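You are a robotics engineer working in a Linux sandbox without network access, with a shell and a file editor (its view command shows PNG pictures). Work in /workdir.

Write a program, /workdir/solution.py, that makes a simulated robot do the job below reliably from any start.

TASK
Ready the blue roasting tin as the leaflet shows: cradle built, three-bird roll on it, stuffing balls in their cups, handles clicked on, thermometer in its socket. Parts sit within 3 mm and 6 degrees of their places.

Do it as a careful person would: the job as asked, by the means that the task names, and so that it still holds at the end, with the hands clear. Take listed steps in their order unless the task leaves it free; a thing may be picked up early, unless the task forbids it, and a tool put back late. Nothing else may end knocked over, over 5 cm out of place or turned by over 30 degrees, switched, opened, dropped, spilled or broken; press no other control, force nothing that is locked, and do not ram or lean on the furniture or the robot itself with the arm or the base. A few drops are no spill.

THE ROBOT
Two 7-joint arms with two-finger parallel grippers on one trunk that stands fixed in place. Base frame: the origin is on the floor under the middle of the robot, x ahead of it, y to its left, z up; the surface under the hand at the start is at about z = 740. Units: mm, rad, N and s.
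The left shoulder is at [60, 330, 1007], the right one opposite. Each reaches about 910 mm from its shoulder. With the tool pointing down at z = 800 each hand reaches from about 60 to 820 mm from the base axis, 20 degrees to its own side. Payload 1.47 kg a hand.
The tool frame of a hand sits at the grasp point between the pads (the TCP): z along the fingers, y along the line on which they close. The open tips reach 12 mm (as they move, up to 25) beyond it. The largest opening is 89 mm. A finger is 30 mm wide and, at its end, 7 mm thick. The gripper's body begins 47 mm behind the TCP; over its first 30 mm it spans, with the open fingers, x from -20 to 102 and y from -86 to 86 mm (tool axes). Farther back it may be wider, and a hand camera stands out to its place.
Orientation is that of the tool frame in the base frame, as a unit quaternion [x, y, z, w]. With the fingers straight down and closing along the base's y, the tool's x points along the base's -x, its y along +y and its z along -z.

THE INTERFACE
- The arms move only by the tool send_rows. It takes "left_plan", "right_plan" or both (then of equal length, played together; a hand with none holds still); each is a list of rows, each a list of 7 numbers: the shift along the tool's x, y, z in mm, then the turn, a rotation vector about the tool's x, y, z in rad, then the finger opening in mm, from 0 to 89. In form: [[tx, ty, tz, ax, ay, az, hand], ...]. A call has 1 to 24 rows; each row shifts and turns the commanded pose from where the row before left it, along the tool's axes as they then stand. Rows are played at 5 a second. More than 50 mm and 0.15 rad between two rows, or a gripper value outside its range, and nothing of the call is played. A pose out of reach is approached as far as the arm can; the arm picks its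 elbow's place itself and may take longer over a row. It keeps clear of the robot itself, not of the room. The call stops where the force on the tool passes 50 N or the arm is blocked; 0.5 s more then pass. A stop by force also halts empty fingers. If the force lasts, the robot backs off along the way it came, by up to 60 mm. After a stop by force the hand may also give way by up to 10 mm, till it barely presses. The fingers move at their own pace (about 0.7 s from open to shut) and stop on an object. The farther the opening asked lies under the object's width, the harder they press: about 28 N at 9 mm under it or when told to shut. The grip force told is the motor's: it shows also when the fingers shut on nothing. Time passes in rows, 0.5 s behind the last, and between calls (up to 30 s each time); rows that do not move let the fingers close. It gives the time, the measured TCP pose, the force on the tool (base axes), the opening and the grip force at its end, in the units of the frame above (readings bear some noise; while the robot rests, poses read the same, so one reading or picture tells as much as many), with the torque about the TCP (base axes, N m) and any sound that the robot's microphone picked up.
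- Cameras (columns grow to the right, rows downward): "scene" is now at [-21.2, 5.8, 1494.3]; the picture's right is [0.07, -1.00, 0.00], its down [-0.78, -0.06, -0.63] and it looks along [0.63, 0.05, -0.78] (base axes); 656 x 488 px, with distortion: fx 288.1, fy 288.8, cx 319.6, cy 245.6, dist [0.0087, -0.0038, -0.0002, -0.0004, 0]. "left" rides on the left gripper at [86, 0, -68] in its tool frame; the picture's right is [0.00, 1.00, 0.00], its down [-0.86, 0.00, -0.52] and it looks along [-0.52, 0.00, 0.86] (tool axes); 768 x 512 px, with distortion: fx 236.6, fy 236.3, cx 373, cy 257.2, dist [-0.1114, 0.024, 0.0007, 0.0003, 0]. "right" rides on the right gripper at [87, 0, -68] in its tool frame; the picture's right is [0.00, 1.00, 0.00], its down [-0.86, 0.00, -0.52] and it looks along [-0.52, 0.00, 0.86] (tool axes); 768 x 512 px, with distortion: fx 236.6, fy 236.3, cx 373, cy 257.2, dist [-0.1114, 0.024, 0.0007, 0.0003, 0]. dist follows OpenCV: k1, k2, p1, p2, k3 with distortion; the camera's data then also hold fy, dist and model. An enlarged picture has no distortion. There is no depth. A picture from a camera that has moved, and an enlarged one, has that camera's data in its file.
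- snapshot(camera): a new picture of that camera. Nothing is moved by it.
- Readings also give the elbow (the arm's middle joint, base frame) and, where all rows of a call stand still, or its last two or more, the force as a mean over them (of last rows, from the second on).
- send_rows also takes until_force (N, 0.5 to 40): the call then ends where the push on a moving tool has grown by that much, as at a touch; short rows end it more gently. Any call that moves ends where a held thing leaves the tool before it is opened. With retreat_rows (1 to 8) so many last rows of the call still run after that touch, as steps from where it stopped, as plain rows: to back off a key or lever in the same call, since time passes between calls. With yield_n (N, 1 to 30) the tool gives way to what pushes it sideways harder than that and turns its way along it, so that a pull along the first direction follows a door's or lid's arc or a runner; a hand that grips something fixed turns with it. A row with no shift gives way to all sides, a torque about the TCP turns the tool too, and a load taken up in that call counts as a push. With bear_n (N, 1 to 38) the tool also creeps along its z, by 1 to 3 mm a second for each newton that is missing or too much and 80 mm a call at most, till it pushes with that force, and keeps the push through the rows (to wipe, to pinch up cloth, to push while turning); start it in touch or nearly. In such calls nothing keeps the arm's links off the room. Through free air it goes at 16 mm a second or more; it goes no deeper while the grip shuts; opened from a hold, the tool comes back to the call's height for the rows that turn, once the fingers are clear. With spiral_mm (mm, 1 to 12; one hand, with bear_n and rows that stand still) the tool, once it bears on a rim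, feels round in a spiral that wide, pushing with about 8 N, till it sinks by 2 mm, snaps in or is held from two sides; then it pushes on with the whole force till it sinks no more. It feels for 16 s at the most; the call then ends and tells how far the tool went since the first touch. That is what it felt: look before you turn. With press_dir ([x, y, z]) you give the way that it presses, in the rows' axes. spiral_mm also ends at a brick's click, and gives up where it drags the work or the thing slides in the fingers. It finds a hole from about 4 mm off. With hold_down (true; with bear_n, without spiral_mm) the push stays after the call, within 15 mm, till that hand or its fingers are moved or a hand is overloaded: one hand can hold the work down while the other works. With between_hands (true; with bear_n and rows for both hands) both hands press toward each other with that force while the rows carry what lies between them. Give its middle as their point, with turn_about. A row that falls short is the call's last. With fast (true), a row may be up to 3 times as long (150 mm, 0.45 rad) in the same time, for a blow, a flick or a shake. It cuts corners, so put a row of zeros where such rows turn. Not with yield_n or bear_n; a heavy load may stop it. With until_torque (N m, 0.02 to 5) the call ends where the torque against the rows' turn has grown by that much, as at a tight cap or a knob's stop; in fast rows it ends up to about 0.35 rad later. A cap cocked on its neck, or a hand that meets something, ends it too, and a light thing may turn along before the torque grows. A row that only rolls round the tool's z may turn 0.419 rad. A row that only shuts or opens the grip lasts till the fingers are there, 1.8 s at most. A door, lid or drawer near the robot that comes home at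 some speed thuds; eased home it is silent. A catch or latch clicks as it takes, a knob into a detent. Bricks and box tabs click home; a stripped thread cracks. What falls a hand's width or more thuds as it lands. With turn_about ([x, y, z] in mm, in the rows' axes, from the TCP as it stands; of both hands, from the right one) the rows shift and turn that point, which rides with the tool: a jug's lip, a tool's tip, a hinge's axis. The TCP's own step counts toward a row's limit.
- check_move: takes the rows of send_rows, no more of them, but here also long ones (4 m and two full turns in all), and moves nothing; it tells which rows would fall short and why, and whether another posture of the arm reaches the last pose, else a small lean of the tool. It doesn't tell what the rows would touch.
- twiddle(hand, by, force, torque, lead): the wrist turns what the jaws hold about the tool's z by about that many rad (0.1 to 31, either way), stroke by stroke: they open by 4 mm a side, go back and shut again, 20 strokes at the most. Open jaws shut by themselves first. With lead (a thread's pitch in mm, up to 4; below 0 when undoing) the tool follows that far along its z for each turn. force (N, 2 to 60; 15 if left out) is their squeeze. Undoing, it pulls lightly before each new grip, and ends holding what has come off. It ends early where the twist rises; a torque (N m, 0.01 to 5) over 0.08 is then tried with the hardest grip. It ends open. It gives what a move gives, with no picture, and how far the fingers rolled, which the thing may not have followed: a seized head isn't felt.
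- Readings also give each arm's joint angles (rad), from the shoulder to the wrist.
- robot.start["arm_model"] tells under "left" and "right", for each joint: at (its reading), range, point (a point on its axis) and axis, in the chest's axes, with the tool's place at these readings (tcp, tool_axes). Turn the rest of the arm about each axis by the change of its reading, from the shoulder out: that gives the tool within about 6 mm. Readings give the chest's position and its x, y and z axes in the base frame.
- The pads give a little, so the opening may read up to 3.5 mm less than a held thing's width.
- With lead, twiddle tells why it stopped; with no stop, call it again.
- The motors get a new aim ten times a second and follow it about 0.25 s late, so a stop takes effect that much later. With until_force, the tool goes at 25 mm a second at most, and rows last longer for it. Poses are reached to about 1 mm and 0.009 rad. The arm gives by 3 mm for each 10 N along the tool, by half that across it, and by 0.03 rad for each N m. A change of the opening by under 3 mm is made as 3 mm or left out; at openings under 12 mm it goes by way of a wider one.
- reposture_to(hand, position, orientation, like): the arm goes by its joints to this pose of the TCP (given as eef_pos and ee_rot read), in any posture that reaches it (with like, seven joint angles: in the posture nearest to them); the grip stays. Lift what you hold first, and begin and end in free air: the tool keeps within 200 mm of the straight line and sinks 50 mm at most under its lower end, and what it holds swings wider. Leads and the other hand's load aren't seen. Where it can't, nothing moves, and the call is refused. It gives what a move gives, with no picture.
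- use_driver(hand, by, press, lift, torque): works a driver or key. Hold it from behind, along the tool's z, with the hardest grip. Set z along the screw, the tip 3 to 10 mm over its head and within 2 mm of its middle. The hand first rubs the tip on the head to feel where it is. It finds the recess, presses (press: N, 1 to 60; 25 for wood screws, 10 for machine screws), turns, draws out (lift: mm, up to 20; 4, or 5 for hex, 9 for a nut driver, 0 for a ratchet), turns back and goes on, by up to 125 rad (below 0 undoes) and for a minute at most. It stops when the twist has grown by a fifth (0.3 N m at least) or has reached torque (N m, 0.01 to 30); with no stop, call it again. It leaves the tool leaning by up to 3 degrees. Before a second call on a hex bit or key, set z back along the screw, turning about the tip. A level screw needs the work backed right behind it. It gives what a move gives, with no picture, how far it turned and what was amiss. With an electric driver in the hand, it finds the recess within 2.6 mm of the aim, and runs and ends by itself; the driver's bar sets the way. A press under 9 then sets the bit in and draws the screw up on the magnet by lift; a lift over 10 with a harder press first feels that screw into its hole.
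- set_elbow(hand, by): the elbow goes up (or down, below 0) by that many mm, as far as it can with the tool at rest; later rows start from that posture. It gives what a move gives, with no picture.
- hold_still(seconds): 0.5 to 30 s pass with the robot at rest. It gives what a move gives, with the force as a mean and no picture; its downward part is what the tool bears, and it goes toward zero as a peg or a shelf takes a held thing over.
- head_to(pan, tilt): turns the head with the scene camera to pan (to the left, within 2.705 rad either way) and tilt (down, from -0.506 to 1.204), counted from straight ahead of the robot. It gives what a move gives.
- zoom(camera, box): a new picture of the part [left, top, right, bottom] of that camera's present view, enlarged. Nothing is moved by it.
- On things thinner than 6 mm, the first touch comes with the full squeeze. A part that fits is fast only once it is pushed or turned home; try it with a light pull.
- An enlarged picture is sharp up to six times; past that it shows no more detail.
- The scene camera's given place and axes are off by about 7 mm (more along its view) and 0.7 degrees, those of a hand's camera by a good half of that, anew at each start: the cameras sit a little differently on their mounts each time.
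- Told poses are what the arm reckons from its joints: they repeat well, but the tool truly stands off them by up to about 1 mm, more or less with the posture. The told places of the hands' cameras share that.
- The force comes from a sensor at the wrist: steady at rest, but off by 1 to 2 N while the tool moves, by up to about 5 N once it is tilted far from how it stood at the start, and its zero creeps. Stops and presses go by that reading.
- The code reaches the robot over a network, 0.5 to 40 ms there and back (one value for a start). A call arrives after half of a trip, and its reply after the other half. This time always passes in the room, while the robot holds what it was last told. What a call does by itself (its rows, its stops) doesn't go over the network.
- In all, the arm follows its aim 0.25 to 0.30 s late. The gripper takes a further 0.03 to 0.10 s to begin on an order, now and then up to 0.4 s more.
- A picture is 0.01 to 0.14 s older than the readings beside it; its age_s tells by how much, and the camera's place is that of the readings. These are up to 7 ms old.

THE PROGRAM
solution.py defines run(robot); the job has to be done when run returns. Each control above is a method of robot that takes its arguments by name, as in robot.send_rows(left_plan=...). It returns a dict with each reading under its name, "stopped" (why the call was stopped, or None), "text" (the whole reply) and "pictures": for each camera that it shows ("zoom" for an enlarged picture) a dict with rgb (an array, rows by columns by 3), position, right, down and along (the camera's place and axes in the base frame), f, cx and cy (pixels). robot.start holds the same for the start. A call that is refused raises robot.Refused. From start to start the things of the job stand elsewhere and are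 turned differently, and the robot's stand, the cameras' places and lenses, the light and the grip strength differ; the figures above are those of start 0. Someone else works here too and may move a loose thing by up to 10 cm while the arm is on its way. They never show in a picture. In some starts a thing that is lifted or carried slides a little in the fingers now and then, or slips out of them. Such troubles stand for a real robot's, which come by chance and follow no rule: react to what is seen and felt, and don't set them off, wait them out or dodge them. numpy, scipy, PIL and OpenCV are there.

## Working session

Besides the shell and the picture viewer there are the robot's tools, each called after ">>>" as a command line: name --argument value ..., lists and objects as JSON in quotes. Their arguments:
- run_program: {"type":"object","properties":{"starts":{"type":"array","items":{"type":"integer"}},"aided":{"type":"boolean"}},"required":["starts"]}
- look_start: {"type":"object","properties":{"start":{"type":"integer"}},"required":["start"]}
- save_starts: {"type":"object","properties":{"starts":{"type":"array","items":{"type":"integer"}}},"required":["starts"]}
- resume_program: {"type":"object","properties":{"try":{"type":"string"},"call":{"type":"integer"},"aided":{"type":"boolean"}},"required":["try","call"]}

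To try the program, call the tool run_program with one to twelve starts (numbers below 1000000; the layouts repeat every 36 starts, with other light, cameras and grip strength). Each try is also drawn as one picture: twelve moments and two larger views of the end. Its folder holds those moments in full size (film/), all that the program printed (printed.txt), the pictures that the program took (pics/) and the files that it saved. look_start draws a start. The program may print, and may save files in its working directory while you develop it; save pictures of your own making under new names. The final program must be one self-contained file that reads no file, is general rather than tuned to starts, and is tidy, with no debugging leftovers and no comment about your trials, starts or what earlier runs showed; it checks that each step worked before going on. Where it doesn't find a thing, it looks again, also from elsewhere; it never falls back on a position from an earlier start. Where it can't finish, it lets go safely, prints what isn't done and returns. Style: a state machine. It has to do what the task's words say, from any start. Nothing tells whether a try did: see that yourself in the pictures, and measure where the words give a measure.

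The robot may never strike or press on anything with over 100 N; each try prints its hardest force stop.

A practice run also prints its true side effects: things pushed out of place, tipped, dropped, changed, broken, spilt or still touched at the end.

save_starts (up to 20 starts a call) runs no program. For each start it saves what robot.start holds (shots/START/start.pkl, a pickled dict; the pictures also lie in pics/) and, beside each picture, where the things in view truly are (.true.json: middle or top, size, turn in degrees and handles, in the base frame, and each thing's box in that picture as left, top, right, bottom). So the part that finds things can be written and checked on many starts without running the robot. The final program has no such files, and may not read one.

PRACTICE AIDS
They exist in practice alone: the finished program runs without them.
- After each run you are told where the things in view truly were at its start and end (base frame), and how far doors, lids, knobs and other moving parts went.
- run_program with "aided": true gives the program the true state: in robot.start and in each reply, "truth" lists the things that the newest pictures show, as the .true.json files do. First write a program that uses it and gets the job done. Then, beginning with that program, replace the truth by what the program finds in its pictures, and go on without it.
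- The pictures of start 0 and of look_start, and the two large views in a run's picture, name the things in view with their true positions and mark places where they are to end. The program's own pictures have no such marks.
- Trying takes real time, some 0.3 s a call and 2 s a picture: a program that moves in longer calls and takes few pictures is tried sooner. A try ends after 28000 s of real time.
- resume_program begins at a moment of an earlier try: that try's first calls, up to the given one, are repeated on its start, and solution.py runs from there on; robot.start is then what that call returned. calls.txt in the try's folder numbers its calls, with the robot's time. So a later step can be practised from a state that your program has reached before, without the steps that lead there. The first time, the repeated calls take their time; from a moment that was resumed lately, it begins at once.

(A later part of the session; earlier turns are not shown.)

```bash
cd /workdir && for s in 110 142; do echo "=========== $s"; awk '/^move .* roll/{c++} c==1{print} /^move .* ball/{if(c)exit}' runs/073_start$s/log.txt | grep -v "zoom\|^play\|in view\|checkpoint" | sed 's/ q \[[^]]*\]//; s/ e \[[^]]*\]//; s/ M \[[^]]*\]//' | cut -c1-170 | head -75; done
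```

```text
=========== 110
move right roll (628.8 -240.1 780.9 yaw 89.7 z 0.000 -0.000 -1.000) -> (565.8 60.2 812.0 yaw 90.0 z 0.000 0.000 -1.000) True
== AIM
    l t 431.1 [ 520.57  199.88 1099.66] F [ 0.3 -0.5 -0.1] gap 15.9 0.1  
    l t 432.9 [ 230.17  359.68 1199.76] F [ 0.2 -0.5 -0.5] gap 15.9 0.2  
    r t 435.5 [ 519.36 -200.88 1100.67] F [-0.3 -0.1 -0.1] gap 88.7 0.1  
    r t 438.9 [ 591.36 -218.61  983.77] F [-0.2  0.1 -0.1] gap 69.9 0.0  
    r t 441.6 [ 673.78 -239.94  851.07] F [-0.4  0.1  0. ] gap 69.9 0.1  
    r t 443.5 [ 628.38 -239.74  851.37] F [0.  0.1 0. ] gap 69.9 0.1  
  fit roll (629.4 -239.6 772.0 yaw 90.0 z 0.000 0.011 1.000) moved [ 0.51 -0.57 -0.26  0.    0.61  0.37] proof 0.65
  fit roll (629.3 -239.8 771.9 yaw 90.1 z 0.000 0.016 1.000) moved [ 0.35 -0.52 -0.45  0.    0.93  0.4 ] proof 0.66
== GRASP
    r t 446.1 [ 628.98 -239.24  812.87] F [-0.2 -0.1  0.2] gap 69.9 0.0  
  fit roll (629.6 -240.3 772.0 yaw 89.8 z 0.000 0.011 1.000) moved [-0.74 -0.24 -0.    0.   -0.   -0.2 ] proof 0.66
    r t 449.1 [ 628.88 -239.64  780.47] F [-0.3 -0.1  0.2] gap 69.9 0.0  
    r t 450.8 [ 629.48 -239.64  782.57] F [-0.8 -0.3  2.2] gap 46.1 4.1  
    r t 452.1 [ 629.28 -239.74  780.97] F [-0.4 -0.1  1.5] gap 45.5 2.6  
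    r t 452.6 [ 629.28 -239.74  780.87] F [-0.1 -0.3 -0.1] gap 45.5 3.9 stopped in row 1 (right hand): the held thing left the tool; the commanded pose is now the measure
    r t 453.4 [ 629.28 -239.74  780.87] F [ 0.  -0.3  0.2] gap 45.2 3.3  
    r t 454.8 [ 629.28 -239.74  780.77] F [ 0.1 -0.1 -0.4] gap 49.3 1.9  
    r t 455.8 [ 629.28 -239.74  781.17] F [-0.3 -0.2  1. ] gap 43.2 5.9  
    r t 456.6 [ 629.28 -239.74  781.17] F [ 0.1 -0.4  0.8] gap 43.2 5.8  
held [ 0.24  0.08  0.51 -0.24 -0.2   0.14]
  fit squashed roll (630.0 -240.6 771.9 yaw 90.0 z -0.003 0.005 1.000) moved [-1.   -0.57 -0.19 -0.   -0.36  0.05] proof 0.7
  in hand [-0.81  0.53  0.7  -0.24  0.15  0.09]
== LIFT
    r t 458.5 [ 629.48 -239.94  831.17] F [-0.2 -0.1 -4.1] gap 43.2 5.2  
  fit squashed roll (630.2 -240.4 821.4 yaw 90.0 z -0.003 -0.009 1.000) moved [ 0.37  0.   -0.48  0.   -0.78  0.  ] proof 0.69
  in hand [-0.55  0.53  1.18 -0.24  0.93  0.09]
  fit squashed roll (630.2 -240.4 821.4 yaw 90.0 z -0.003 -0.009 1.000) moved [ 0.37  0.   -0.51  0.   -0.8   0.  ] proof 0.69
  in hand [-0.55  0.53  1.21 -0.24  0.95  0.09]
  slid? [0.68 0.69 0.69]
== CARRY
    r t 464.4 [564.88  59.45 862.77] F [-0.1  0.2 -4.1] gap 43.2 5.1  
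    r t 465.2 [564.79  59.55 862.77] F [-0.3  0.2 -3.9] gap 43.2 5.4  
  fit tin (565.3 59.6 740.3 yaw -90.1 z 0.000 0.000 1.000) moved [ 0.13  0.22  0.33 -0.01 -0.02 -0.06] proof 0.82
  fit squashed roll (565.5 58.7 853.4 yaw 89.9 z 0.002 -0.007 1.000) moved [-0.13 -0.   -0.06 -0.    0.17 -0.  ] proof 0.71
  in hand [-0.91  0.53  0.76 -0.24 -0.01  0.09]
  fit squashed roll (565.5 58.5 853.1 yaw 89.9 z 0.002 0.007 1.000) moved [-0.39  0.   -0.33 -0.    0.95 -0.  ] proof 0.72
  in hand [-1.05  0.53  1.03 -0.24 -0.8   0.09]
  slid? [0.71 0.71 0.72]
== SEAT
    r t 467.4 [564.79  59.65 819.87] F [-0.3 -0.1 -4.1] gap 43.2 5.3  
    r t 468.4 [564.78  59.75 820.07] F [ 0.  -0.2 -4. ] gap 43.2 5.7  
    r t 469.4 [565.79  58.55 819.97] F [-0.1  0.  -4. ] gap 43.2 5.3  
    r t 470.4 [564.69  59.75 820.27] F [-0.2 -0.2 -4. ] gap 43.2 5.9  
    r t 471.4 [564.69  59.75 820.27] F [-0.3 -0.3 -3.9] gap 43.2 5.8  
    r t 475.4 [564.68  59.46 810.87] F [-0.3  0.4 -2.6] gap 43.2 5.4  
seat height -1.66 error [-0.49  0.03]
== RELEASE
    r t 476.4 [564.98  59.56 810.37] F [-0.5  0.   0.1] gap 60.9 0.1  
    r t 478.0 [565.48  59.36 834.67] F [-0.5 -0.2  0.1] gap 60.9 0.0  
    r t 479.8 [566.18  59.26 880.37] F [-0.6 -0.1 -0.2] gap 60.9 0.0  
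== CHECK
    r t 481.7 [610.98  58.56 879.47] F [-0.4  0.   0.1] gap 60.9 0.0  
  fit tin (564.9 59.6 740.2 yaw -90.1 z -0.001 0.001 1.000) moved [ 0.04 -0.24  0.16  0.04 -0.05  0.  ] proof 0.81
  fit roll (563.2 60.1 803.4 yaw -89.6 z 0.000 0.000 1.000) moved [-0.44 -1.79  0.    0.    0.    0.5 ] proof 0.47
  fit roll (563.8 57.8 798.8 yaw -90.1 z 0.000 0.050 0.999) moved [ 1.81 -1.26 -4.6   0.   -2.86 -0.04] proof 0.53
placed roll [-0.44 -1.79  0.    0.    0.    0.5 ]
== CHOOSE
move right ball (537.4 -215.8 778.9 yaw 15.0 z 0.000 -0.000 -1.000) -> (650.7 26.5 778.9 yaw -0.1 z -0.000 -0.000 -1.000) True
=========== 142
move right roll (679.7 -188.3 780.9 yaw 89.8 z 0.000 -0.000 -1.000) -> (515.8 86.2 812.0 yaw 3.8 z 0.000 -0.000 -1.000) True
== AIM
    l t 444.0 [ 519.93  200.2  1100.11] F [0.4 0.6 0.5] gap 16.1 0.0  
    l t 445.7 [ 229.42  359.8  1199.91] F [0.7 0.3 0.4] gap 16.1 0.1  
    r t 447.5 [ 520.35 -199.43 1099.95] F [ 0.6 -0.4  0.3] gap 88.9 0.0  
    r t 450.1 [ 616.89 -194.14  982.45] F [ 0.2 -0.7  0.3] gap 70.0 0.0  
    r t 452.7 [ 724.73 -188.55  850.55] F [ 0.3 -0.5  0.3] gap 70.0 0.1  
    r t 454.5 [ 679.33 -188.15  850.55] F [ 0.5 -0.5  0.3] gap 70.0 0.1  
  fit roll (679.5 -190.0 771.9 yaw 90.2 z -0.000 0.012 1.000) moved [-1.72  0.21 -0.43 -0.    0.67  0.34] proof 0.67
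  fit roll (679.6 -190.0 772.0 yaw 90.1 z 0.000 0.020 1.000) moved [-1.71  0.19 -0.33 -0.    1.17  0.24] proof 0.67
== GRASP
    r t 456.9 [ 679.53 -189.05  812.15] F [ 0.5 -0.6  0.6] gap 70.0 0.1  
  fit roll (679.7 -190.0 771.9 yaw 90.1 z -0.000 0.012 1.000) moved [ 0.02 -0.2   0.   -0.    0.   -0.08] proof 0.65
    r t 459.9 [ 679.73 -190.25  780.45] F [ 0.5 -0.1  0.3] gap 70.0 0.0  
    r t 461.2 [ 679.83 -190.05  782.15] F [ 0.7 -0.1  3.1] gap 40.7 14.7  
    r t 461.8 [ 679.53 -190.15  779.75] F [ 1.1 -0.3  0.3] gap 47.3 2.6 stopped in row 1 (right hand): the held thing left the tool; the commanded pose is now the measure
    r t 462.5 [ 679.53 -190.25  780.05] F [ 0.  -0.5  0.7] gap 44.9 3.1  
    r t 463.2 [ 679.53 -190.25  780.05] F [ 0.1 -0.6  0.8] gap 44.9 3.3  
    r t 464.5 [ 679.53 -190.25  779.75] F [ 0.6 -0.4 -0.2] gap 49.3 2.2  
    r t 465.8 [ 679.53 -190.25  779.45] F [ 1.2 -0.2  0.7] gap 45.5 4.4 stopped in row 1 (right hand): the held thing left the tool; the commanded pose is now the measure
    r t 466.5 [ 679.53 -190.25  779.55] F [ 0.3 -0.4  0.9] gap 43.6 3.8  
    r t 467.3 [ 679.53 -190.25  779.55] F [ 0.4 -0.2  1. ] gap 43.6 3.0  
    r t 468.5 [ 679.53 -190.35  779.35] F [ 0.5 -0.4  0.7] gap 48.4 1.8  
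    r t 470.0 [ 679.53 -190.25  779.95] F [ 0.4 -0.2  0.8] gap 42.9 4.1  
    r t 470.8 [ 679.53 -190.25  779.95] F [ 0.3 -0.1  0.8] gap 42.9 4.6  
held [ 0.33 -0.   -0.54 -0.32 -0.18  0.14]
  fit squashed roll (678.6 -190.8 771.0 yaw 90.3 z -0.000 0.006 1.000) moved [-0.75  0.76 -0.96 -0.   -0.4   0.19] proof 0.65
  in hand [-0.48 -0.8   0.42 -0.32  0.21 -0.05]
== LIFT
    r t 472.6 [ 679.83 -190.35  829.25] F [ 0.5 -0.5 -3.7] gap 42.5 4.5  
  fit squashed roll (678.9 -191.0 817.2 yaw 90.3 z -0.000 -0.020 1.000) moved [-0.03 -0.   -3.13  0.   -1.46  0.  ] proof 0.65
  in hand [-0.72 -0.79  3.55 -0.32  1.68 -0.06]
  fit squashed roll (678.9 -191.0 817.0 yaw 90.3 z -0.000 -0.021 1.000) moved [-0.05 -0.   -3.32  0.   -1.56  0.  ] proof 0.65
  in hand [-0.75 -0.79  3.75 -0.32  1.77 -0.06]
  slid? [0.64 0.65 0.65]
== CARRY
    r t 477.0 [602.61 -60.11 899.85] F [ 0.4 -0.4 -3.4] gap 42.5 3.8  
    r t 480.9 [515.97  85.77 861.75] F [ 0.6 -0.3 -3.7] gap 42.5 3.8  
  fit tin (516.2 86.1 740.1 yaw 3.8 z 0.000 0.001 1.000) moved [-0.21 -0.09  0.11 -0.05  0.02 -0.01] proof 0.71
  fit squashed roll (515.3 86.6 851.8 yaw 4.3 z -0.005 -0.004 1.000) moved [-0.06 -0.   -0.95  0.   -0.4  -0.  ] proof 0.63
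  in hand [-0.6  -0.8   1.37 -0.32  0.61 -0.05]
  fit squashed roll (515.5 86.6 850.8 yaw 4.3 z -0.016 -0.004 1.000) moved [ 0.07 -0.   -1.94  0.   -1.07  0.  ] proof 0.6
  in hand [-0.56 -0.79  2.36 -0.32  1.28 -0.06]
  slid? [0.63 0.63 0.6 ]
== SEAT
    r t 483.0 [516.06  85.37 819.55] F [ 0.5 -0.5 -4.1] gap 42.5 4.0  
    r t 483.9 [515.66  86.27 818.45] F [ 0.6 -0.7 -3.9] gap 42.5 3.8  
    r t 484.9 [515.76  86.27 818.65] F [ 0.6 -0.6 -3.8] gap 42.5 3.6  
    r t 485.8 [516.76  86.47 819.55] F [ 0.8 -0.3 -3.9] gap 42.5 4.0  
    r t 486.8 [515.56  86.17 818.95] F [ 0.7 -1.  -3.7] gap 42.5 3.6  
    r t 490.7 [515.86  85.87 809.55] F [ 0.6 -0.4 -3. ] gap 42.5 4.0  
seat height -1.93 error [-0.19 -0.24]
== RELEASE
    r t 491.6 [515.96  85.67 808.95] F [ 0.5 -0.6  0.2] gap 61.2 0.1  
    r t 493.2 [515.56  85.37 833.45] F [ 0.6 -0.5  0.4] gap 61.2 0.1  
    r t 494.9 [515.36  85.87 879.05] F [ 0.4 -0.5  0.2] gap 61.6 0.1  
== CHECK
    r t 496.8 [519.26  40.57 878.85] F [ 0.8 -0.3  0. ] gap 61.6 0.2  
  fit tin (516.1 86.2 740.3 yaw 3.8 z 0.001 0.001 1.000) moved [-0.25  0.02  0.28 -0.07  0.06  0.01] proof 0.73
  fit roll (516.9 89.6 803.4 yaw 3.5 z 0.000 0.000 1.000) moved [ 0.86  3.38  0.    0.    0.   -0.25] proof 0.51
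  fit roll (516.9 89.6 802.9 yaw 4.6 z 0.021 0.001 1.000) moved [ 0.8   3.33 -0.51 -0.    1.18  0.78] proof 0.54
placed roll [ 0.86  3.38  0.    0.    0.   -0.25]
SETBACK the roll doesn't sit right
== RECOVER
    r t 500.0 [518.66  40.17 918.45] F [ 0.5 -0.2  0.2] gap 61.6 0.0  
== CHOOSE
```

```bash
cd /workdir && cat dev/rollgrips.py; grep -n "ROLL = " -A4 /tmp/src_064/27_kinds.py; grep -n "def pinch" -A14 /tmp/src_064/50_hand.py; grep -n "def roll_shape" -A32 src/25_parts.py
```

```text
import glob,re,sys,numpy as np
for f in sorted(sum((glob.glob(f'/workdir/runs/{a}_*/log.txt') for a in sys.argv[1:]),[])):
    L=open(f).read().split('\n'); kind=None; i=0; st=None; rec=None
    for i,l in enumerate(L):
        m=re.match(r'move (\w+) (\w+) \((\S+) (\S+) (\S+) yaw (\S+) z (\S+) (\S+) (\S+)\)',l)
        if m: kind=m.group(2); mv=m
        if l.startswith('== '): st=l[3:]
        if kind!='roll': continue
        if l=='== GRASP': rec=[]; head='%s %s (%.0f,%.0f) lean %2.0f'%(f.split('/')[3].replace('_start','s'),mv.group(1)[0],float(mv.group(3)),float(mv.group(4)),np.degrees(np.arccos(min(1,-float(mv.group(9))))))
        m=re.search(r'F \[(.*?)\].*gap (\S+) (\S+) q \[.*?\](.*)',l)
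        if m and rec is not None:
            F=np.array(m.group(1).split(),float); g=float(m.group(2))
            if st=='GRASP' and g>60: F0=F
            if g<56: rec.append('%s%.1f/%s'%(st[0],g,m.group(3))+('[%.1f %.1f]'%(np.linalg.norm((F-F0)[:2]),(F-F0)[2]) if st=='GRASP' and len(rec)==0 else '')+('!' if 'left the tool' in m.group(4) else ''))
        if l.startswith('placed roll') and rec is not None:
            z=[x for x in L[i-2:i] if 'fit roll' in x]; zz=re.search(r'\(\S+ \S+ (\S+) ',z[-1]).group(1) if z else '-'
            print(head,' '.join(rec[:3]+rec[-1:]),'z',zz); rec=None
120:ROLL = Kind("roll", roll_shape(), {"meat": [shift(0, 0, 28.3)]}, 180, "meat", 0.3,
121-            twins=spins(X, range(-20, 21, 5), HALF_TURNS), grips=grips(55.5, 8, (0, 10, -10, 20, -20)),
122-            margin=15, bite=10.5, slack=8, squeeze=4.3, spin_axis=0, leeway=1.2, tumbles=[shift(0, 0, 60)],
123-            squashed=Kind("squashed roll", squashed_roll_shape(), {}, 180, proof=0.3, spin_axis=0))
124-BALL = Kind("ball", Sphere(15.5), {"crust": [shift(0, 0, 15.3)]}, 0, "crust", 0.45, count=8,
149:    def pinch(self, opening, squeeze):
150-        """Shuts the fingers on something soft, a little farther each time, till they hold it with that squeeze."""
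151-        for _ in range(5):
152-            self.open_to(opening)
153-            for _ in range(4):
154-                gap = self.gap
155-                self.play([self.aim])
156-                if abs(self.gap - gap) < 0.6:
157-                    break
158-            if self.squeeze > squeeze:
159-                break
160-            self.open_to(opening + 3.5)
161-            opening -= 1.1
162-
163-    def swing_to(self, T):
73:def roll_shape():
74-    s = Shape(3.0).cylinder(28.9, -66, 66, ALONG_X, rims=()).cylinder(25.5, -73, 73, ALONG_X, rims=())
75-    s.rounds, s.solids[0, :, 3] = s.rounds[s.rounds[:, 6] > 28], s.solids[0, :, 3] - 1
76-    for x, side in itertools.product((-54.8, -27.4, 0, 27.4, 54.8), (0.9, -0.9)):
77-        s.circle(28.8, x + side, ALONG_X)
78-    return s.cylinder(23.8, -77.5, -73, ALONG_X, rims=(0,)).cylinder(23.8, 73, 77.5, ALONG_X, rims=(1,))
79-
80-
81-def squashed_roll_shape():
82-    s, section = Shape(3.0), np.diag([1, 0.85, 1.0, 1]) @ ALONG_X
83-    for x, radius in ((-77.5, 22.3), (-55, 28.3), (-27.5, 28.3), (0, 28.3), (27.5, 28.3), (55, 28.3), (77.5, 22.3)):
84-        s.circle(radius, x, section)
85-    a = np.radians(np.arange(12) * 30)
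86-    return s.prism(np.c_[24 * np.cos(a), 28 * np.sin(a)], -70, 70, ALONG_X)
87-
88-
89-def tray_shape():
90-    s = Shape(4.0)
91-    for k in (1, -1):
92-        s.line([(-100, k * 119, 11), (100, k * 119, 11)]).line([(k * 119, -100, 11), (k * 119, 100, 11)])
93-    s.skin = np.r_[s.points, s.points * [0.96, 0.96, 0.8]]
94-    return s
95-
96-
97-def rack_shape(half, rail, height):
98-    """A plate with two rails along y."""
99-    s = Shape(4.0).box((-half[0], -half[1], 0), (*half, 7.5), edges=True)
100-    for k in (1, -1):
101-        s.box((k * rail[0], -half[1], 7), (k * rail[1], half[1], height))
102-    return s
103-
104-
105-def leaflet_shape():
```

```bash
cd /workdir && python3 dev/rollgrips.py 040 042 053 060 064 073 2>&1 | cut -c1-260
```

```text
040s0 r (734,-253) lean  0 G47.2/5.1[0.4 2.1] G47.2/5.9 L46.8/5.0 S46.8/4.9 z 804.7
040s1 l (625,-142) lean 15 G47.6/7.0[1.0 3.2] G47.6/7.0 L47.3/6.0 S47.3/6.0 z 801.7
040s11 r (730,-191) lean  0 G47.1/5.5[0.7 2.6] G47.1/5.3 L46.7/5.3 S47.1/4.8 z 804.1
040s12 r (629,-238) lean  0 G47.2/5.7[0.9 2.4] G47.2/5.9 L46.8/4.8 S46.8/4.7 z 801.8
040s16 l (676,-138) lean 18 G47.1/7.1[0.5 2.1] G47.1/7.1 L46.8/6.6 S46.8/6.4 z 802.2
040s17 l (626,-140) lean 10 G47.5/6.8[0.9 1.9] G47.5/6.5 L47.3/5.9 S47.3/5.7 z 801.4
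040s2 r (633,-241) lean  0 G46.8/6.0[0.9 2.2] G46.8/6.3 L46.3/5.5 S46.3/5.8 z 802.4
040s5 r (635,-244) lean  0 G47.2/7.1[1.5 2.6] G46.8/6.3 L46.8/6.1 S46.8/5.0 z 804.8
040s7 l (676,-89) lean 15 G47.2/7.3[0.3 1.9] G47.2/7.7 L46.8/6.6 S46.8/5.9 z 804.5
040s7 l (549,174) lean  0 G46.4/6.9[0.3 0.2] G46.4/7.1 L46.4/5.7 S46.4/6.3 z 801.3
040s9 r (679,-240) lean  0 G47.3/5.4[0.3 2.3] G47.6/5.8 L47.3/5.0 S47.3/5.3 z 804.3
042s10 r (631,-187) lean  5 G47.2/6.1[0.2 2.7] G47.2/6.0 L47.2/5.7 S47.2/6.2 z 801.8
042s13 r (632,-242) lean  0 G46.8/6.6[2.0 2.1] G46.8/7.2 L46.3/5.2 S46.3/5.3 z 804.5
042s15 r (630,-189) lean  0 G47.7/6.3[0.9 2.7] G47.7/5.7 L47.2/5.2 S47.2/5.2 z 804.3
042s3 l (625,-140) lean 10 G47.6/6.6[1.1 1.5] G47.6/5.9 L47.3/5.3 S47.3/5.9 z 801.1
042s4 r (633,-245) lean  0 G47.2/6.0[0.4 2.3] G47.2/6.4 L46.8/5.5 S47.2/4.7 z 801.7
042s6 r (700,-177) lean  9 G47.2/6.2[1.5 2.3] G47.2/5.5 L46.8/4.8 S46.8/5.1 z 803.7
042s8 r (680,-240) lean  0 G47.1/5.5[0.3 2.7] G47.1/6.1 L46.7/4.7 S46.7/5.6 z 804.4
053s18 l (630,-90) lean  5 G47.9/7.4[0.9 3.0] G47.6/5.7 L47.3/5.6 S47.3/5.0 z 804.3
053s19 l (724,-135) lean 28 G47.5/6.7[1.0 1.7] G47.5/6.5 L46.8/6.0 S46.8/6.2 z 803.4
053s20 r (631,-249) lean  0 G47.1/5.8[0.8 1.7] G47.1/4.9 L46.7/5.2 S46.7/5.3 z 803.4
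053s22 r (634,-190) lean  0 G47.2/6.1[0.3 2.6] G47.2/5.2 L47.2/4.6 S47.2/5.0 z 802.9
053s23 r (630,-189) lean  0 G47.3/6.3[0.2 2.3] G46.9/7.2 L46.4/5.7 S46.4/6.0 z 802.9
053s24 l (614,-140) lean 10 G47.5/6.6[0.2 2.0] G46.9/6.5 G46.9/6.4 S46.9/5.9 z 803.8
053s25 r (729,-243) lean  0 G47.2/5.9[0.1 2.3] G47.2/6.2 L46.7/5.5 S46.7/5.4 z 805.0
053s26 l (677,-140) lean 18 G47.5/6.6[0.2 1.6] G47.5/6.2 L47.3/5.2 S47.3/6.0 z 802.8
053s26 l (615,158) lean  0 G47.3/4.9[0.3 0.5] G47.3/4.9 L47.3/5.1 S47.3/4.7 z 801.5
060s27 l (627,-136) lean 10 G47.7/6.8[0.6 1.7] G47.7/7.2 L47.2/6.0 S47.2/6.1 z 804.4
060s28 r (632,-243) lean  0 G47.2/5.7[0.5 1.4] G47.2/5.6 L46.8/4.9 S46.8/5.0 z 803.7
060s29 r (678,-237) lean  0 G47.3/6.2[0.1 1.7] G47.3/5.6 L46.8/5.0 S46.8/5.1 z 804.4
060s30 r (750,-236) lean 10 G47.2/6.3[1.4 2.9] G47.2/6.3 L46.8/5.0 S46.8/5.3 z 804.4
060s31 l (676,-90) lean 15 G48.0/6.3[0.3 1.8] G48.0/6.2 L47.6/5.5 S47.2/5.0 z 802.6
060s32 l (640,-104) lean 11 G47.6/6.6[0.3 2.0] G47.6/6.8 L47.2/6.1 S47.2/5.9 z 802.4
060s32 l (340,299) lean  5 G47.2/6.3[1.5 3.1] G47.2/5.8 L47.2/5.3 S46.9/4.9 z 801.2
060s33 r (630,-190) lean  0 G46.8/5.6[0.6 2.5] G46.8/5.7 L46.8/5.0 S46.8/5.5 z 803.8
060s34 r (679,-189) lean  0 G47.4/6.0[0.1 2.8] G47.4/6.1 L46.6/5.1 S46.6/5.5 z 801.6
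060s35 l (689,-79) lean 15 G46.8/8.6[1.8 2.1] G46.5/7.6 L46.0/5.7 S46.0/5.9! z 800.9
060s35 l (545,227) lean  0 G46.8/4.6[0.4 0.7] G46.8/4.6 L46.5/4.1 S46.8/4.1 z 801.1
060s35 l (322,180) lean 11 G45.2/8.8[0.7 3.7] G46.0/2.6! G46.0/2.2 S41.5/4.9 z 798.8
064s36 r (735,-254) lean  0 G47.1/5.7[0.7 2.3] G47.1/5.1 L46.7/5.4 S46.7/5.5 z 804.0
064s37 l (625,-135) lean 10 G46.8/8.1[1.6 2.6] G46.8/8.4 L46.4/6.1 S46.4/6.4 z 800.8
064s40 r (629,-240) lean  0 G46.0/7.7[0.6 2.2] G46.4/6.8 L46.4/5.8 S46.4/6.3 z 803.1
064s49 r (628,-240) lean  0 G46.9/5.9[0.6 2.8] G46.9/6.5 L46.5/6.4 S46.5/5.7 z 801.4
064s56 r (635,-254) lean  0 G46.9/6.3[0.6 2.4] G46.9/6.7 L46.5/6.0 S46.5/5.8 z 804.1
064s59 r (630,-190) lean  0 G47.3/6.2[0.4 2.4] G47.3/5.2 L46.7/4.7 S46.7/5.6 z 801.8
064s64 r (630,-240) lean  0 G47.3/6.2[0.5 2.1] G46.7/6.8 L46.4/5.4 S46.4/5.1 z 803.2
064s69 r (630,-190) lean  0 G47.6/6.3[0.3 2.1] G47.6/5.5 L47.2/3.9 S47.2/5.6 z 804.2
064s70 r (680,-189) lean  0 G47.2/6.0[0.4 2.2] G47.2/6.2 L46.8/4.4 S46.8/4.9 z 801.5
064s71 l (702,-82) lean 17 G46.4/4.9[0.2 0.4] G46.4/3.8 G48.8/12.2 S44.9/4.2! z 799.5
073s107 l (691,-87) lean 20 G48.0/7.4[1.1 2.3] G46.8/7.6 G46.8/7.7 S46.3/5.3 z 801.0
073s108 r (735,-254) lean  0 G46.4/5.8[0.2 0.2] G46.4/6.3 L46.4/6.0 S46.4/5.8 z 805.2
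073s110 r (629,-240) lean  0 G46.1/4.1[0.5 2.0] G45.5/2.6 G45.5/3.9! S43.2/5.4 z 798.8
073s112 r (633,-239) lean  0 G47.1/5.9[0.6 2.4] G47.1/5.7 L46.7/4.9 S46.7/5.4 z 801.8
073s114 r (699,-187) lean  0 G47.2/5.9[0.6 2.4] G47.2/5.6 L46.8/4.7 S46.8/5.5 z 803.7
073s119 l (695,118) lean  9 G47.2/6.6[0.5 2.4] G47.2/6.7 L46.8/5.0 S46.8/4.9 z 795.0
073s121 r (631,-239) lean  0 G47.2/6.2[0.7 2.7] G47.2/5.6 L46.9/4.6 S46.9/4.9 z 804.0
073s127 l (725,-136) lean 28 G46.8/6.9[1.9 0.7] G46.8/6.7 L46.3/5.8 S46.3/6.2 z 804.3
073s131 r (630,-187) lean  0 G47.2/6.5[1.1 2.7] G46.7/6.3 L46.4/5.7 S46.4/5.3 z 801.6
073s136 r (634,-243) lean  0 G47.2/5.8[0.4 2.3] G47.2/5.4 L46.8/5.1 S46.8/5.2 z 803.0
073s141 r (629,-188) lean  0 G46.4/6.4[0.4 2.8] G46.8/6.2 L46.4/5.8 S46.4/5.5 z 803.3
073s142 r (680,-188) lean  0 G40.7/14.7[0.2 2.8] G47.3/2.6! G44.9/3.1 S42.5/4.0 z 802.9
```

```bash
cd /workdir && for r in 065 066 067 068 069 070 071; do for d in runs/${r}_*; do echo "=== $d"; head -c 2500 $d/printed.txt; done; done 2>/dev/null | cut -c1-220 | head -150; cat dev/e_depth.py; cat dev/x_t.py
```

```text
=== runs/065_start71
=== runs/066_start71
=== runs/067_start49
spin 0: 46.9/6.0 46.9/6.1 | 46.9/6.3 46.9/6.1 up 46.9/5.9 Fz -4.1 tilt 46.9/5.2 down 46.9/6.0!
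spin 10: 47.2/6.6 47.2/6.0 | 47.2/5.8 47.2/5.0 up 46.9/4.8 Fz -4.1 tilt 47.2/5.3 down 47.2/5.4!
spin 20: 47.2/5.9 47.2/5.9 | 47.2/6.6 47.2/6.4 up 46.9/5.3 Fz -3.9 tilt 47.2/5.7 down 47.2/5.0!
spin 30: 47.2/5.8 47.2/5.8 | 46.9/6.7 47.2/6.4 up 46.9/4.8 Fz -4.2 tilt 46.9/5.4 down 46.9/5.8!
spin 40: 46.9/6.6 46.9/7.1 | 47.6/5.5 46.9/6.6 up 46.9/4.9 Fz -4.0 tilt 46.9/5.3 down 46.9/5.5!
spin 50: 46.9/6.4 46.9/6.6 | 47.2/5.8 47.2/5.3 up 46.9/5.3 Fz -3.9 tilt 46.9/5.4 down 47.2/5.4!
spin 60: 47.2/5.9 47.2/5.7 | 47.2/5.8 47.2/5.9 up 46.9/4.8 Fz -3.8 tilt 46.9/5.1 down 47.2/5.4!
spin 70: 47.2/7.4 47.2/6.1 | 47.2/5.3 47.2/5.6 up 47.2/5.6 Fz -4.2 tilt 47.2/4.7 down 47.2/4.9!
spin 80: 46.9/6.4 46.9/6.2 | 46.9/6.3 46.9/6.8 up 46.5/6.2 Fz -3.9 tilt 46.5/6.0 down 46.9/6.6!
spin 90: 47.2/6.4 47.2/6.7 | 47.2/5.8 47.2/6.3 up 46.9/4.8 Fz -4.3 tilt 46.9/4.8 down 47.2/5.6!
spin 100: 47.2/5.8 47.2/6.3 | 47.2/5.7 47.2/5.6 up 46.9/4.2 Fz -4.2 tilt 47.2/5.4 down 47.2/5.3!
spin 110: 47.2/6.7 47.2/5.6 | 47.6/5.8 47.2/5.9 up 46.9/5.0 Fz -3.6 tilt 47.2/5.4 down 47.2/4.5!
spin 120: 47.2/6.4 47.2/5.9 | 47.6/6.3 47.2/5.7 up 46.9/5.0 Fz -4.0 tilt 47.2/4.5 down 47.2/5.6!
spin 130: 47.2/5.6 47.2/5.6 | 47.2/5.9 47.2/5.3 up 46.9/5.2 Fz -4.0 tilt 47.2/5.0 down 47.2/4.8!
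=== runs/068_start71
depth 13: 47.6/8.0 46.8/7.7 F [-0.6  0.2  2.1] reach 11.1 up 46.8/4.4 reach 3.3 46.8/5.0 reach 3.3
depth 13: 46.8/6.4 46.8/6.4 F [ 0.3 -2.2  1.5] reach 12.3 up 46.4/5.1 reach 11.2 46.4/4.7 reach 11.1
depth 13: 46.8/7.1 46.8/7.2 F [-0.7  0.6  1.9] reach 11.1 up 46.0/6.3 reach 10.3 46.0/5.6 reach 10.4
depth 13: 46.4/7.8 46.4/7.3 F [-0.4  0.1  2.1] reach 11.3 up 44.9/8.0!
=== runs/069_start71
r tilt 0 pitch 0 depth 12 gap 45.0: 46.8/6.5 46.8/6.9 F [2.3 1.  2. ] reach 12.4 up 46.4/5.6 reach 11.7 46.4/5.8 46.4/5.5 reach 12.2
r tilt 0 pitch 0 depth 12 gap 45.0: 46.0/4.2 46.0/6.3 F [0.5 0.2 0.5] reach 13.2 up 46.8/4.5 reach 13.2 46.8/4.9 46.4/4.7 reach 13.2
r tilt 0 pitch 0 depth 12 gap 45.0: 46.8/5.1 46.8/6.3 F [0.3 0.2 2.5] reach 12.4 up 46.4/4.7 reach 12.3 46.4/5.0 46.4/5.5 reach 12.4
r tilt 0 pitch 0 depth 12 gap 45.0: 45.6/1.7 45.6/5.8 F [-0.4 -0.1  3. ] reach 12.9 up 44.9/0.1! 44.9/0.0
r tilt 0 pitch 0 depth 12 gap 45.0: 46.8/6.2 46.8/6.4 F [0.2 0.1 2.7] reach 12.7 up 46.4/5.5 reach 12.7 46.4/5.3 46.4/4.5 reach 11.1
r tilt 0 pitch 0 depth 12 gap 45.0: 46.0/3.3 46.4/5.9 F [0.5 0.1 0.8] reach 14.5 up 46.0/4.8 reach 18.3 46.0/4.9 46.0/5.4 reach 18.3
r tilt 0 pitch 0 depth 12 gap 45.0: 47.2/5.7 46.8/6.8 F [0.3 0.  2.5] reach 13.4 up 46.0/4.9 reach 12.6 46.0/5.1 46.4/4.9 reach 12.6
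r tilt 0 pitch 0 depth 12 gap 45.0: 46.4/5.7 46.4/6.0 F [0.  0.2 2.6] reach 13.5 up 46.0/4.8 reach 13.3 46.0/4.6 46.0/4.6 reach 13.3
r tilt 0 pitch 0 depth 12 gap 45.0: 46.8/5.8 46.8/5.9 F [0.2 0.1 2.5] reach 13.2 up 46.0/3.5 reach 12.9 46.4/4.7 46.4/5.1 reach 12.9
r tilt 0 pitch 0 depth 12 gap 45.0: 46.8/6.0 46.8/5.4 F [-0.5  0.2  2.9] reach 13.4 up 46.4/4.7 reach 13.4 46.4/4.3 46.4/4.9 reach 13.4
r tilt 20 pitch 0 depth 12 gap 45.0: 46.8/7.2 46.8/6.9 F [-1.2  1.9  2. ] reach 12.1 up 46.4/6.0 reach 12.1 46.4/6.7 46.4/6.9 reach 12.0
r tilt 20 pitch 0 depth 12 gap 45.0: 46.4/7.2 46.4/6.7 F [-0.7 -0.6  2.4] reach 13.7 up 46.0/6.2 reach 13.5 46.0/6.8 46.0/6.4 reach 13.5
r tilt 20 pitch 0 depth 12 gap 45.0: 46.8/5.7 46.8/5.9 F [-2.3 -0.1  2.8] reach 12.4 up 46.8/5.9 reach 12.3 46.8/5.8 46.8/6.0 reach 12.2
r tilt 20 pitch 0 depth 12 gap 45.0: 46.8/5.9 46.8/6.2 F [-0.5 -0.4  2. ] reach 13.9 up 46.8/5.5 reach 13.9 46.8/5.8 46.8/6.2 reach 13.9
r tilt 20 pitch 0 depth 12 gap 45.0: 46.8/6.5 46.8/6.0 F [-1.9 -1.   2.7] reach 13.8 up 46.8/5.4 reach 13.7 46.8/5.8 46.8/5.6 reach 13.8
r tilt 20 pitch 0 depth 12 gap 45.0: 46.8/6.1 46.8/6.2 F [-1.6 -0.6  2.5] reach 13.3 up 46.8/5.3 reach 11.4 46.8/5.4 46.8/5.6 reach 11.4
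r tilt 20 pitch 0 depth 12 gap 45.0: 46.8/5.5 46.8/5.7 F [-2.3 -0.9  2.5] reach 12.3 up 46.8/5.5 reach 12.0 46.8/5.6 46.8/6.0 reach 12.1
r tilt 20 pitch 0 depth 12 gap 45.0: 46.8/6.6 46.8/6.0 F [-1.6 -0.7  2.4] reach 12.2 up 46.8/5.8 reach 11.8 46.8/5.8 46.8/5.0 reach 11.8
=== runs/070_start49
gap 46.0: 47.2/5.2 47.2/5.4 47.2/5.4 47.2/6.0 | 47.2/5.8 47.2/6.0 47.2/5.9 47.2/5.4 | 277
gap 45.0: 46.9/6.4 46.9/6.5 46.9/6.6 46.9/6.3 | 47.6/5.8 47.6/5.0 47.6/5.0 47.6/4.8 | 287
gap 44.0: 45.8/7.5 45.8/6.7 45.8/6.7 45.8/7.3 | 47.2/5.5 47.2/5.1 47.2/5.7 47.2/5.2 | 297
gap 43.0: 44.8/8.7 44.8/8.1 44.8/8.3 44.8/7.8 | 47.6/4.5 47.6/4.1 47.6/3.9 47.6/4.5 | 307
gap 42.0: 44.1/9.1 44.1/9.2 44.1/9.8 44.1/9.0 | 47.2/3.9 47.2/3.9 47.2/3.9 47.2/4.4 | 317
gap 41.0: 43.8/9.3 43.8/9.2 43.8/8.7 43.8/8.9 | 46.5/3.6 49.3/9.0! 46.9/3.1 46.9/3.2 | 327
gap 40.0: 42.3/9.0 42.3/9.3 42.3/9.2 42.3/8.9 | 46.9/4.9 47.2/2.8! 47.2/3.1! 48.3/7.4! | 337
=== runs/071_start71
l tilt 20 pitch 0 depth 12 gap 46.2: 48.4/7.6 48.0/6.3 F [-0.6  0.1  1.9] reach 10.7 up 47.2/5.0 reach 9.3 47.2/4.7 47.2/5.3 reach 10.3
l tilt 20 pitch 0 depth 12 gap 46.2: 47.6/7.0 47.6/6.0 F [0.1 0.1 0.6] reach 10.2 up 47.2/5.2 reach 9.1 47.2/5.7 47.2/5.3 reach 9.8
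l tilt 20 pitch 0 depth 12 gap 46.2: 47.6/6.0 48.0/6.2 F [-0.1  0.2 -0.3] reach 12.1 up 47.6/4.7 reach 11.1 47.6/4.4 47.6/5.1 reach 11.2
l tilt 20 pitch 0 depth 12 gap 46.2: 47.6/5.7 47.2/5.0 F [1.5 1.3 0. ] reach 11.6 up 47.2/5.1 reach 9.6 47.2/4.9 47.2/5.2 reach 9.5
l tilt 20 pitch 0 depth 12 gap 46.2: 47.6/6.2 48.0/6.0 F [-0.6  0.   1.3] reach 10.6 up 47.2/5.0 reach 10.1 47.2/5.1 47.2/4.4 reach 10.1
l tilt 20 pitch 0 depth 12 gap 46.2: 48.0/6.5 48.0/6.3 F [-0.5  0.4  1.1] reach 11.8 up 47.2/5.1 reach 10.6 47.2/4.5 47.2/4.3 reach 9.6
l tilt 20 pitch 0 depth 12 gap 46.2: 48.4/7.7 48.0/6.1 F [-0.5  0.3  1.6] reach 11.8 up 47.2/4.4 reach 10.4 47.2/4.6 47.2/4.8 reach 12.0
l tilt 20 pitch 0 depth 12 gap 46.2: 47.2/6.7 47.6/5.8 F [-0.4  0.9  1.9] reach 14.2 up 47.2/5.1! 47.2/4.8 reach 13.8 47.2/5.0 47.2/4.9 reach 13.1
l tilt 20 pitch 0 depth 12 gap 46.2: 47.6/5.6 47.6/5.9 F [-0.8  0.5  1.6] reach 12.6 up 47.2/4.5 reach 11.2 47.2/4.6 47.2/4.1 reach 11.2
l tilt 20 pitch 0 depth 12 gap 46.2: 48.0/5.3 47.6/6.0 F [-0.4  0.4  1. ] reach 11.5 up 47.2/4.8 reach 9.4 47.2/4.7 47.2/4.7 reach 9.5
l tilt 20 pitch 0 depth 12 gap 45.0: 46.4/7.6 46.8/7.4 F [ 0.3 -2.2  1.6] reach 12.7 up 46.0/6.0 reach 12.1 46.0/5.6 46.0/6.1 reach 12.1
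l tilt 20 pitch 0 depth 12 gap 45.0: 46.4/7.6 46.4/7.7 F [-0.7  0.3  1.5] reach 12.4 up 46.0/6.6 reach 12.7 46.0/6.5 46.0/6.6 reach 12.7
l tilt 20 pitch 0 depth 12 gap 45.0: 46.4/7.1 46.4/7.9 F [-0.5  0.1  2.1] reach 12.5 up 46.4/6.1 reach 11.3 46.4/6.2 46.4/6.1 reach 11.2
l tilt 20 pitch 0 depth 12 gap 45.0: 46.8/7.5 46.8/7.6 F [-0.3  0.2  2. ] reach 12.8 up 46.4/6.2 reach 11.9 46.4/5.9 46.4/6.2 reach 12.0
l tilt 20 pitch 0 depth 12 gap 45.0: 46.8/7.2 46.8/7.4 F [-0.2  0.6  2. ] reach 9.2 up 46.4/6.4 reach 8.7 46.4/5.7 46.4/5.5 reach 8.7
l tilt 20 pitch 0 depth 12 gap 45.0: 46.8/7.9 46.8/7.4 F [-0.3  0.5  1.9] reach 12.2 up 46.4/6.8 reach 10.0 46.0/5.8 46.4/6.0 reach 10.1
l tilt 20 pitch 0 depth 12 gap 45.0: 46.4/7.7 46.4/7.2 F [-0.6  0.4  1.7] reach 12.2 up 46.0/6.6 reach 11.9 46.0/6.3 46.0/6.1 reach 12.3
l tilt 20 pitch 0 depth 12 gap 45.0: 46.4/7.9 46.4/7.6 F [-0.6  0.2  1.9] reach 12.8 up 45.2/7.8! 45.2/7.5 reach 11.6 45.2/7.7 45.2/8.1 reach 11.7
def experiment(job, state):
    world = job.world
    thing = next(t for t in world.loose if t.kind is ROLL)
    def inhand(pose):
        world.held = Thing(ROLL, pose)
        p = job.picture_held()
        T, proof = ROLL.squashed.locate([p], p.tool @ pose, [4, 2, 9, 0, 4, 1])
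        world.held = None
        return inverse(p.tool) @ T
    for name, tilt, pitch, depth, gap in TRIALS:
        h = next(x for x in job.hands if x.name == name); job.use(h)
        def rd(): return "%.1f/%.1f%s" % (h.gap, h.squeeze, "!" if h.stopped else "")
        def poses(T):
            c = [flat(*T[:3, 3], yaw_of(T) + k) @ turn(X, 180 + s * tilt) @ turn(Y, s2 * pitch) @ shift(0, 0, depth - fingertips(55.5)) for k in (0, 180) for s in (1, -1) for s2 in (1, -1)]
            return min(c, key=lambda P: strain(h.side, P) + strain(h.side, backed(P)) + strain(h.side, raised(P, 60)))
        h.opening = 70.5
        hover = backed(poses(thing.pose))
        pictures = job.look(round_about(thing, 22), job.beside(hover, (0, 45, 0)), hover)
        T = world.fit(pictures, thing, level_span(thing.pose, 14, 6, 3, 1), level_span(thing.pose, 30, 12, 3, 1))
        if T is None: print("lost"); break
        thing.pose = T
        pick = poses(T)
        h.go(backed(pick, 32)); h.feel(pick, 15, 4)
        out = ["%s tilt %d pitch %d depth %d gap %.1f:" % (name[0], tilt, pitch, depth, gap)]
        F0 = h.force
        h.open_to(gap); out.append(rd()); h.play([h.aim]); out.append(rd() + " F " + str((h.force - F0).round(1)))
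        planned = inverse(h.pose) @ pick @ shift(0, 0, fingertips(55.5) - depth) @ turn(Y, 0)
        R = np.eye(4); ax = inverse(h.pose)[:3, :3] @ T[:3, 0]; R[:3, 0] = ax; R[:3, 2] = unit(np.cross(ax, Y)); R[:3, 1] = np.cross(R[:3, 2], ax); R[:3, 3] = planned[:3, 3]
        a = inhand(R); out.append("reach %.1f" % (fingertips(h.gap) - a[2, 3]))
        low = h.aim
        ok = h.go(raised(low, 50), 60); out.append("up " + rd())
        if not ok: h.play([h.aim]); out.append(rd())
        if h.squeeze > 1:
            b = inhand(a); out.append("reach %.1f" % (fingertips(h.gap) - b[2, 3]))
            h.go(raised(low, 60), 60); out.append(rd()); h.go(raised(low, 20), 60); out.append(rd())
            b = inhand(a); out.append("reach %.1f" % (fingertips(h.gap) - b[2, 3]))
            h.feel(raised(low, -2), 10, 3)
        print(" ".join(out))
        h.open_to(66); h.go(backed(h.aim, 60))
    h.go(raised(h.aim, 70))
TRIALS = [("left", 20, 0, 12, 46.2)] * 10 + [("left", 20, 0, 12, 45)] * 8
```

```bash
cd /workdir && s=119; awk '/^move .* roll/{c++} c>=1{print}' runs/073_start$s/log.txt | grep -v "zoom\|^play\|in view\|checkpoint" | sed 's/ q \[[^]]*\]//; s/ e \[[^]]*\]//; s/ M \[[^]]*\]//' | cut -c1-190 > /tmp/l119.txt; grep -n "^move\|SETBACK\|SLID" /tmp/l119.txt | cut -c1-170; sed -n '10,100p' /tmp/l119.txt
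```

```text
1:move right roll (724.9 -160.3 783.9 yaw 93.9 z 0.000 0.000 -1.000) -> (661.8 111.1 814.6 yaw 90.1 z 0.259 0.000 -0.966) True
26:SLID [  8.06  -0.   -15.76   0.     1.42  -0.  ]
34:SLID [-4.07  0.   10.85  0.   14.47 -0.  ]
39:SETBACK the roll has slipped out of the fingers
60:SETBACK the roll has slipped out of the fingers
161:SETBACK a roll is not in sight
391:SETBACK a roll is not in sight
548:move left roll (694.9 118.1 814.8 yaw -3.9 z 0.149 -0.016 -0.989) -> (665.1 111.2 815.0 yaw -89.9 z -0.000 -0.000 -1.000) True
594:SETBACK the roll doesn't sit right
598:SETBACK the roll can't be brought to its place
  fit roll (729.1 -160.8 772.8 yaw 89.9 z -0.000 0.013 1.000) moved [-0.81 -4.25  0.48  0.    0.74 -3.96] proof 0.49
== GRASP
    r t 596.5 [ 729.54 -159.78  816.24] F [-0.2 -0.3 -0.5] gap 69.8 0.1  
  fit roll (729.5 -159.8 773.2 yaw 90.1 z -0.000 0.004 1.000) moved [ 0.5  -0.41  0.    0.    0.    0.08] proof 0.52
    r t 599.5 [ 729.04 -160.08  784.44] F [-0.3 -0.3 -0.4] gap 69.8 0.2  
    r t 600.4 [ 729.24 -159.78  785.74] F [-0.7 -0.1  1.7] gap 47.2 5.6  
    r t 601.2 [ 729.24 -159.78  785.74] F [-0.2  0.1  2. ] gap 47.2 5.2  
held [-0.44 -0.15  0.94 -0.01 -0.05 -0.04]
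  fit squashed roll (729.6 -159.2 772.6 yaw 90.0 z -0.002 0.004 1.000) moved [ 0.84 -0.23 -0.32 -0.    0.15 -0.02] proof 0.41
  in hand [ 0.43  0.23  1.27 -0.01 -0.2  -0.02]
== LIFT
    r t 603.1 [ 729.14 -159.87  834.84] F [-0.1 -0.5 -3.9] gap 46.8 5.2  
  fit squashed roll (729.5 -155.8 820.7 yaw 90.0 z -0.003 0.047 0.999) moved [ 3.77  0.   -1.22 -0.    2.23 -0.  ] proof 0.18
  fit squashed roll (729.4 -151.1 837.7 yaw 90.0 z -0.003 -0.017 1.000) moved [ 8.32 -0.   15.8   0.   -1.42  0.  ] proof 0.45
  in hand [  8.52   0.23 -14.5   -0.01   1.23  -0.02]
  slid? [0.06 0.06 0.45]
SLID [  8.06  -0.   -15.76   0.     1.42  -0.  ]
== CARRY
    r t 606.7 [ 585.96 -206.13  826.23] F [ 2.2  0.7 -1.6] gap 47.2 5.3  
    r t 609.9 [ 423.34 -259.74  814.83] F [ 1.3  0.1 -3.2] gap 46.8 5.6  
  fit squashed roll (433.1 -260.0 815.2 yaw 0.3 z 0.046 -0.003 0.999) moved [ 0.9   0.   -2.2  -0.    2.67 -0.  ] proof 0.16
  fit squashed roll (427.0 -260.0 808.8 yaw 0.2 z -0.250 -0.004 0.968) moved [ -5.26  -0.    -8.64   0.   -14.47  -0.  ] proof 0.31
  in hand [ 0.55  0.23 -5.33 -0.   15.7  -0.02]
  slid? [0.08 0.08 0.31]
SLID [-4.07  0.   10.85  0.   14.47 -0.  ]
== CARRY
    r t 614.4 [539.87 -76.83 899.89] F [-0.2 -0.3 -4.6] gap 46.8 5.1  
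    r t 619.0 [664.67 109.73 882.25] F [-2.6 -5.8 20.5] gap 51.9 21.4  
  fit tin (664.1 110.1 739.7 yaw -90.0 z 0.000 -0.001 1.000) moved [-0.38 -0.14 -0.3  -0.01  0.04  0.04] proof 0.71
SETBACK the roll has slipped out of the fingers
== RECOVER
    r t 621.3 [656.36 106.84 894.65] F [-0.5 -0.5 -2.1] gap 44.5 1.5 stopped in row 9 (right hand): the held thing left the tool; the commanded pose is now the measured one 
== SURVEY
    r t 624.4 [586.56 -45.23 998.5 ] F [-0.3 -0.1 -0.9] gap 44.1 0.0  
    r t 627.4 [ 518.72 -199.24 1102.34] F [-0.1 -0.2 -0.7] gap 44.1 0.1  
    r t 629.3 [ 259.42 -450.24 1170.14] F [ 0.  -0.2 -0.5] gap 44.1 0.0  
leaflet (893.1 146.0 740.0 yaw 0.2 z 0.000 0.000 1.000) 0.81
ball crust [0.8, 0.7, 0.65, 0.32, 0.24]
  found ball (407.3 -210.5 755.3 yaw 0.0 z 0.000 0.000 1.000)
  found ball (306.0 -154.5 755.3 yaw 0.0 z 0.000 0.000 1.000)
  found ball (314.9 -297.3 755.3 yaw 0.0 z 0.000 0.000 1.000)
thermometer corners [0.39, 0.36, 0.3, 0.19, 0.24, 0.24, 0.18]
  found thermometer (866.3 187.6 759.4 yaw -7.5 z 0.992 -0.123 0.000)
  found thermometer (404.8 -100.0 759.4 yaw 82.5 z 0.178 0.984 0.000)
== CARRY
    r t 634.1 [ 519.32 -200.84 1100.74] F [-0.1 -0.3 -0.6] gap 44.1 0.0  
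    r t 637.2 [588.37 -52.72 986.  ] F [-0.2 -0.3 -0.5] gap 44.1 0.1  
    r t 641.3 [664.66 111.44 859.95] F [ 0.1 -0.3 -0.2] gap 44.1 0.1  
  fit tin (664.7 109.8 740.0 yaw -90.0 z 0.000 -0.000 1.000) moved [ 0.15  0.55 -0.04 -0.02  0.02 -0.01] proof 0.74
    r t 642.3 [664.66 111.24 859.75] F [-0.3 -0.2 -0.7] gap 44.1 0.1  
SETBACK the roll has slipped out of the fingers
== RECOVER
    r t 644.9 [656.56 105.64 899.45] F [-0.3 -0.3 -0.6] gap 44.1 0.1  
    r t 645.6 [656.96 105.74 900.15] F [-0.3 -0.2 -0.5] gap 44.1 0.0  
LOST roll
== INSPECT
    r t 648.3 [637.34 105.34 914.38] F [-0.2 -0.3 -0.7] gap 44.1 0.1  
    r t 650.9 [616.22 104.91 929.22] F [-0.1 -0.4 -0.6] gap 44.1 0.0  
    r t 653.5 [597.56 104.03 942.64] F [-0.1 -0.4 -0.6] gap 44.1 0.0  
    r t 655.4 [639.56  42.1  936.44] F [-0.1 -0.3 -0.8] gap 44.1 0.0  
  fit tin (664.6 109.8 739.5 yaw -90.0 z 0.000 0.001 1.000) moved [ 0.07  0.18 -0.48 -0.01 -0.06  0.04] proof 0.69
== CHOOSE
== CONFIRM
    r t 658.4 [761.48  75.25 862.29] F [ 0.  -0.3 -0.5] gap 88.9 0.1  
    r t 660.6 [742.21 113.02 863.77] F [ 0.1 -0.4 -0.7] gap 88.9 0.1  
    r t 663.0 [718.77 158.59 866.31] F [ 0.  -0.3 -0.5] gap 88.9 0.1  
searching [866.3  187.62 759.4 ] [120, 121] close thermometer
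strays thermometer [('(865.4 188.0 758.8 yaw -172.1 z 0.993 -0.102 -0.057)', 0.55), ('(892.1 168.4 758.9 yaw 1.1 z -0.858 -0.004 -0.514)', 0.5)]
== CHOOSE
== CONFIRM
== CHOOSE
== CONFIRM
== CHOOSE
== SEARCH
    r t 672.2 [681.45 144.07 885.08] F [-0.2 -0.1 -0.5] gap 88.9 0.1  
    r t 674.8 [637.01 126.58 906.29] F [-0.1 -0.3 -0.8] gap 88.9 0.1  
    r t 677.4 [593.97 109.38 927.05] F [-0.1 -0.3 -0.6] gap 88.9 0.1  
    r t 679.9 [604.67  70.19 944.76] F [-0.2 -0.2 -0.5] gap 88.9 0.1  
    r t 682.2 [616.23  29.63 962.74] F [-0.2 -0.3 -0.5] gap 88.9 0.0  
    r t 684.5 [595.26  66.   963.04] F [-0.2 -0.6 -0.7] gap 88.9 0.1  
    r t 686.9 [570.61 110.94 962.74] F [-0.1 -0.2 -0.5] gap 88.9 0.1  
searching [656.96 105.74 740.  ] [122, 123, 124]
  fit ball (479.4 143.8 755.0 yaw 0.0 z 0.000 0.000 1.000) moved [-0.52 -0.34 -0.34  0.    0.    0.  ] proof 1.0
  fit ball (479.4 143.8 754.9 yaw 0.0 z 0.000 0.000 1.000) moved [-0.54 -0.33 -0.39  0.    0.    0.  ] proof 1.0
  fit ball (505.7 -56.1 755.4 yaw 0.0 z 0.000 0.000 1.000) moved [-0.26 -0.44  0.1   0.    0.    0.  ] proof 1.0
  fit ball (505.7 -56.1 755.4 yaw 0.0 z 0.000 0.000 1.000) moved [-0.26 -0.44  0.1   0.    0.    0.  ] proof 1.0
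  fit ball (444.1 14.7 755.1 yaw 0.0 z 0.000 0.000 1.000) moved [ 0.1  -0.39 -0.19  0.    0.    0.  ] proof 1.0
  fit ball (444.1 14.7 755.1 yaw 0.0 z 0.000 0.000 1.000) moved [ 0.08 -0.4  -0.21  0.    0.    0.  ] proof 1.0
strays roll [('(717.3 115.6 802.6 yaw 175.2 z -0.019 0.002 1.000)', 0.4), ('(696.1 117.2 797.6 yaw -4.1 z -0.191 -0.005 0.982)', 0.4), ('(674.0 118.8 793.3 yaw -3.5 z -0.394 0.012 0.919)', 0
== CHOOSE
== CONFIRM
```

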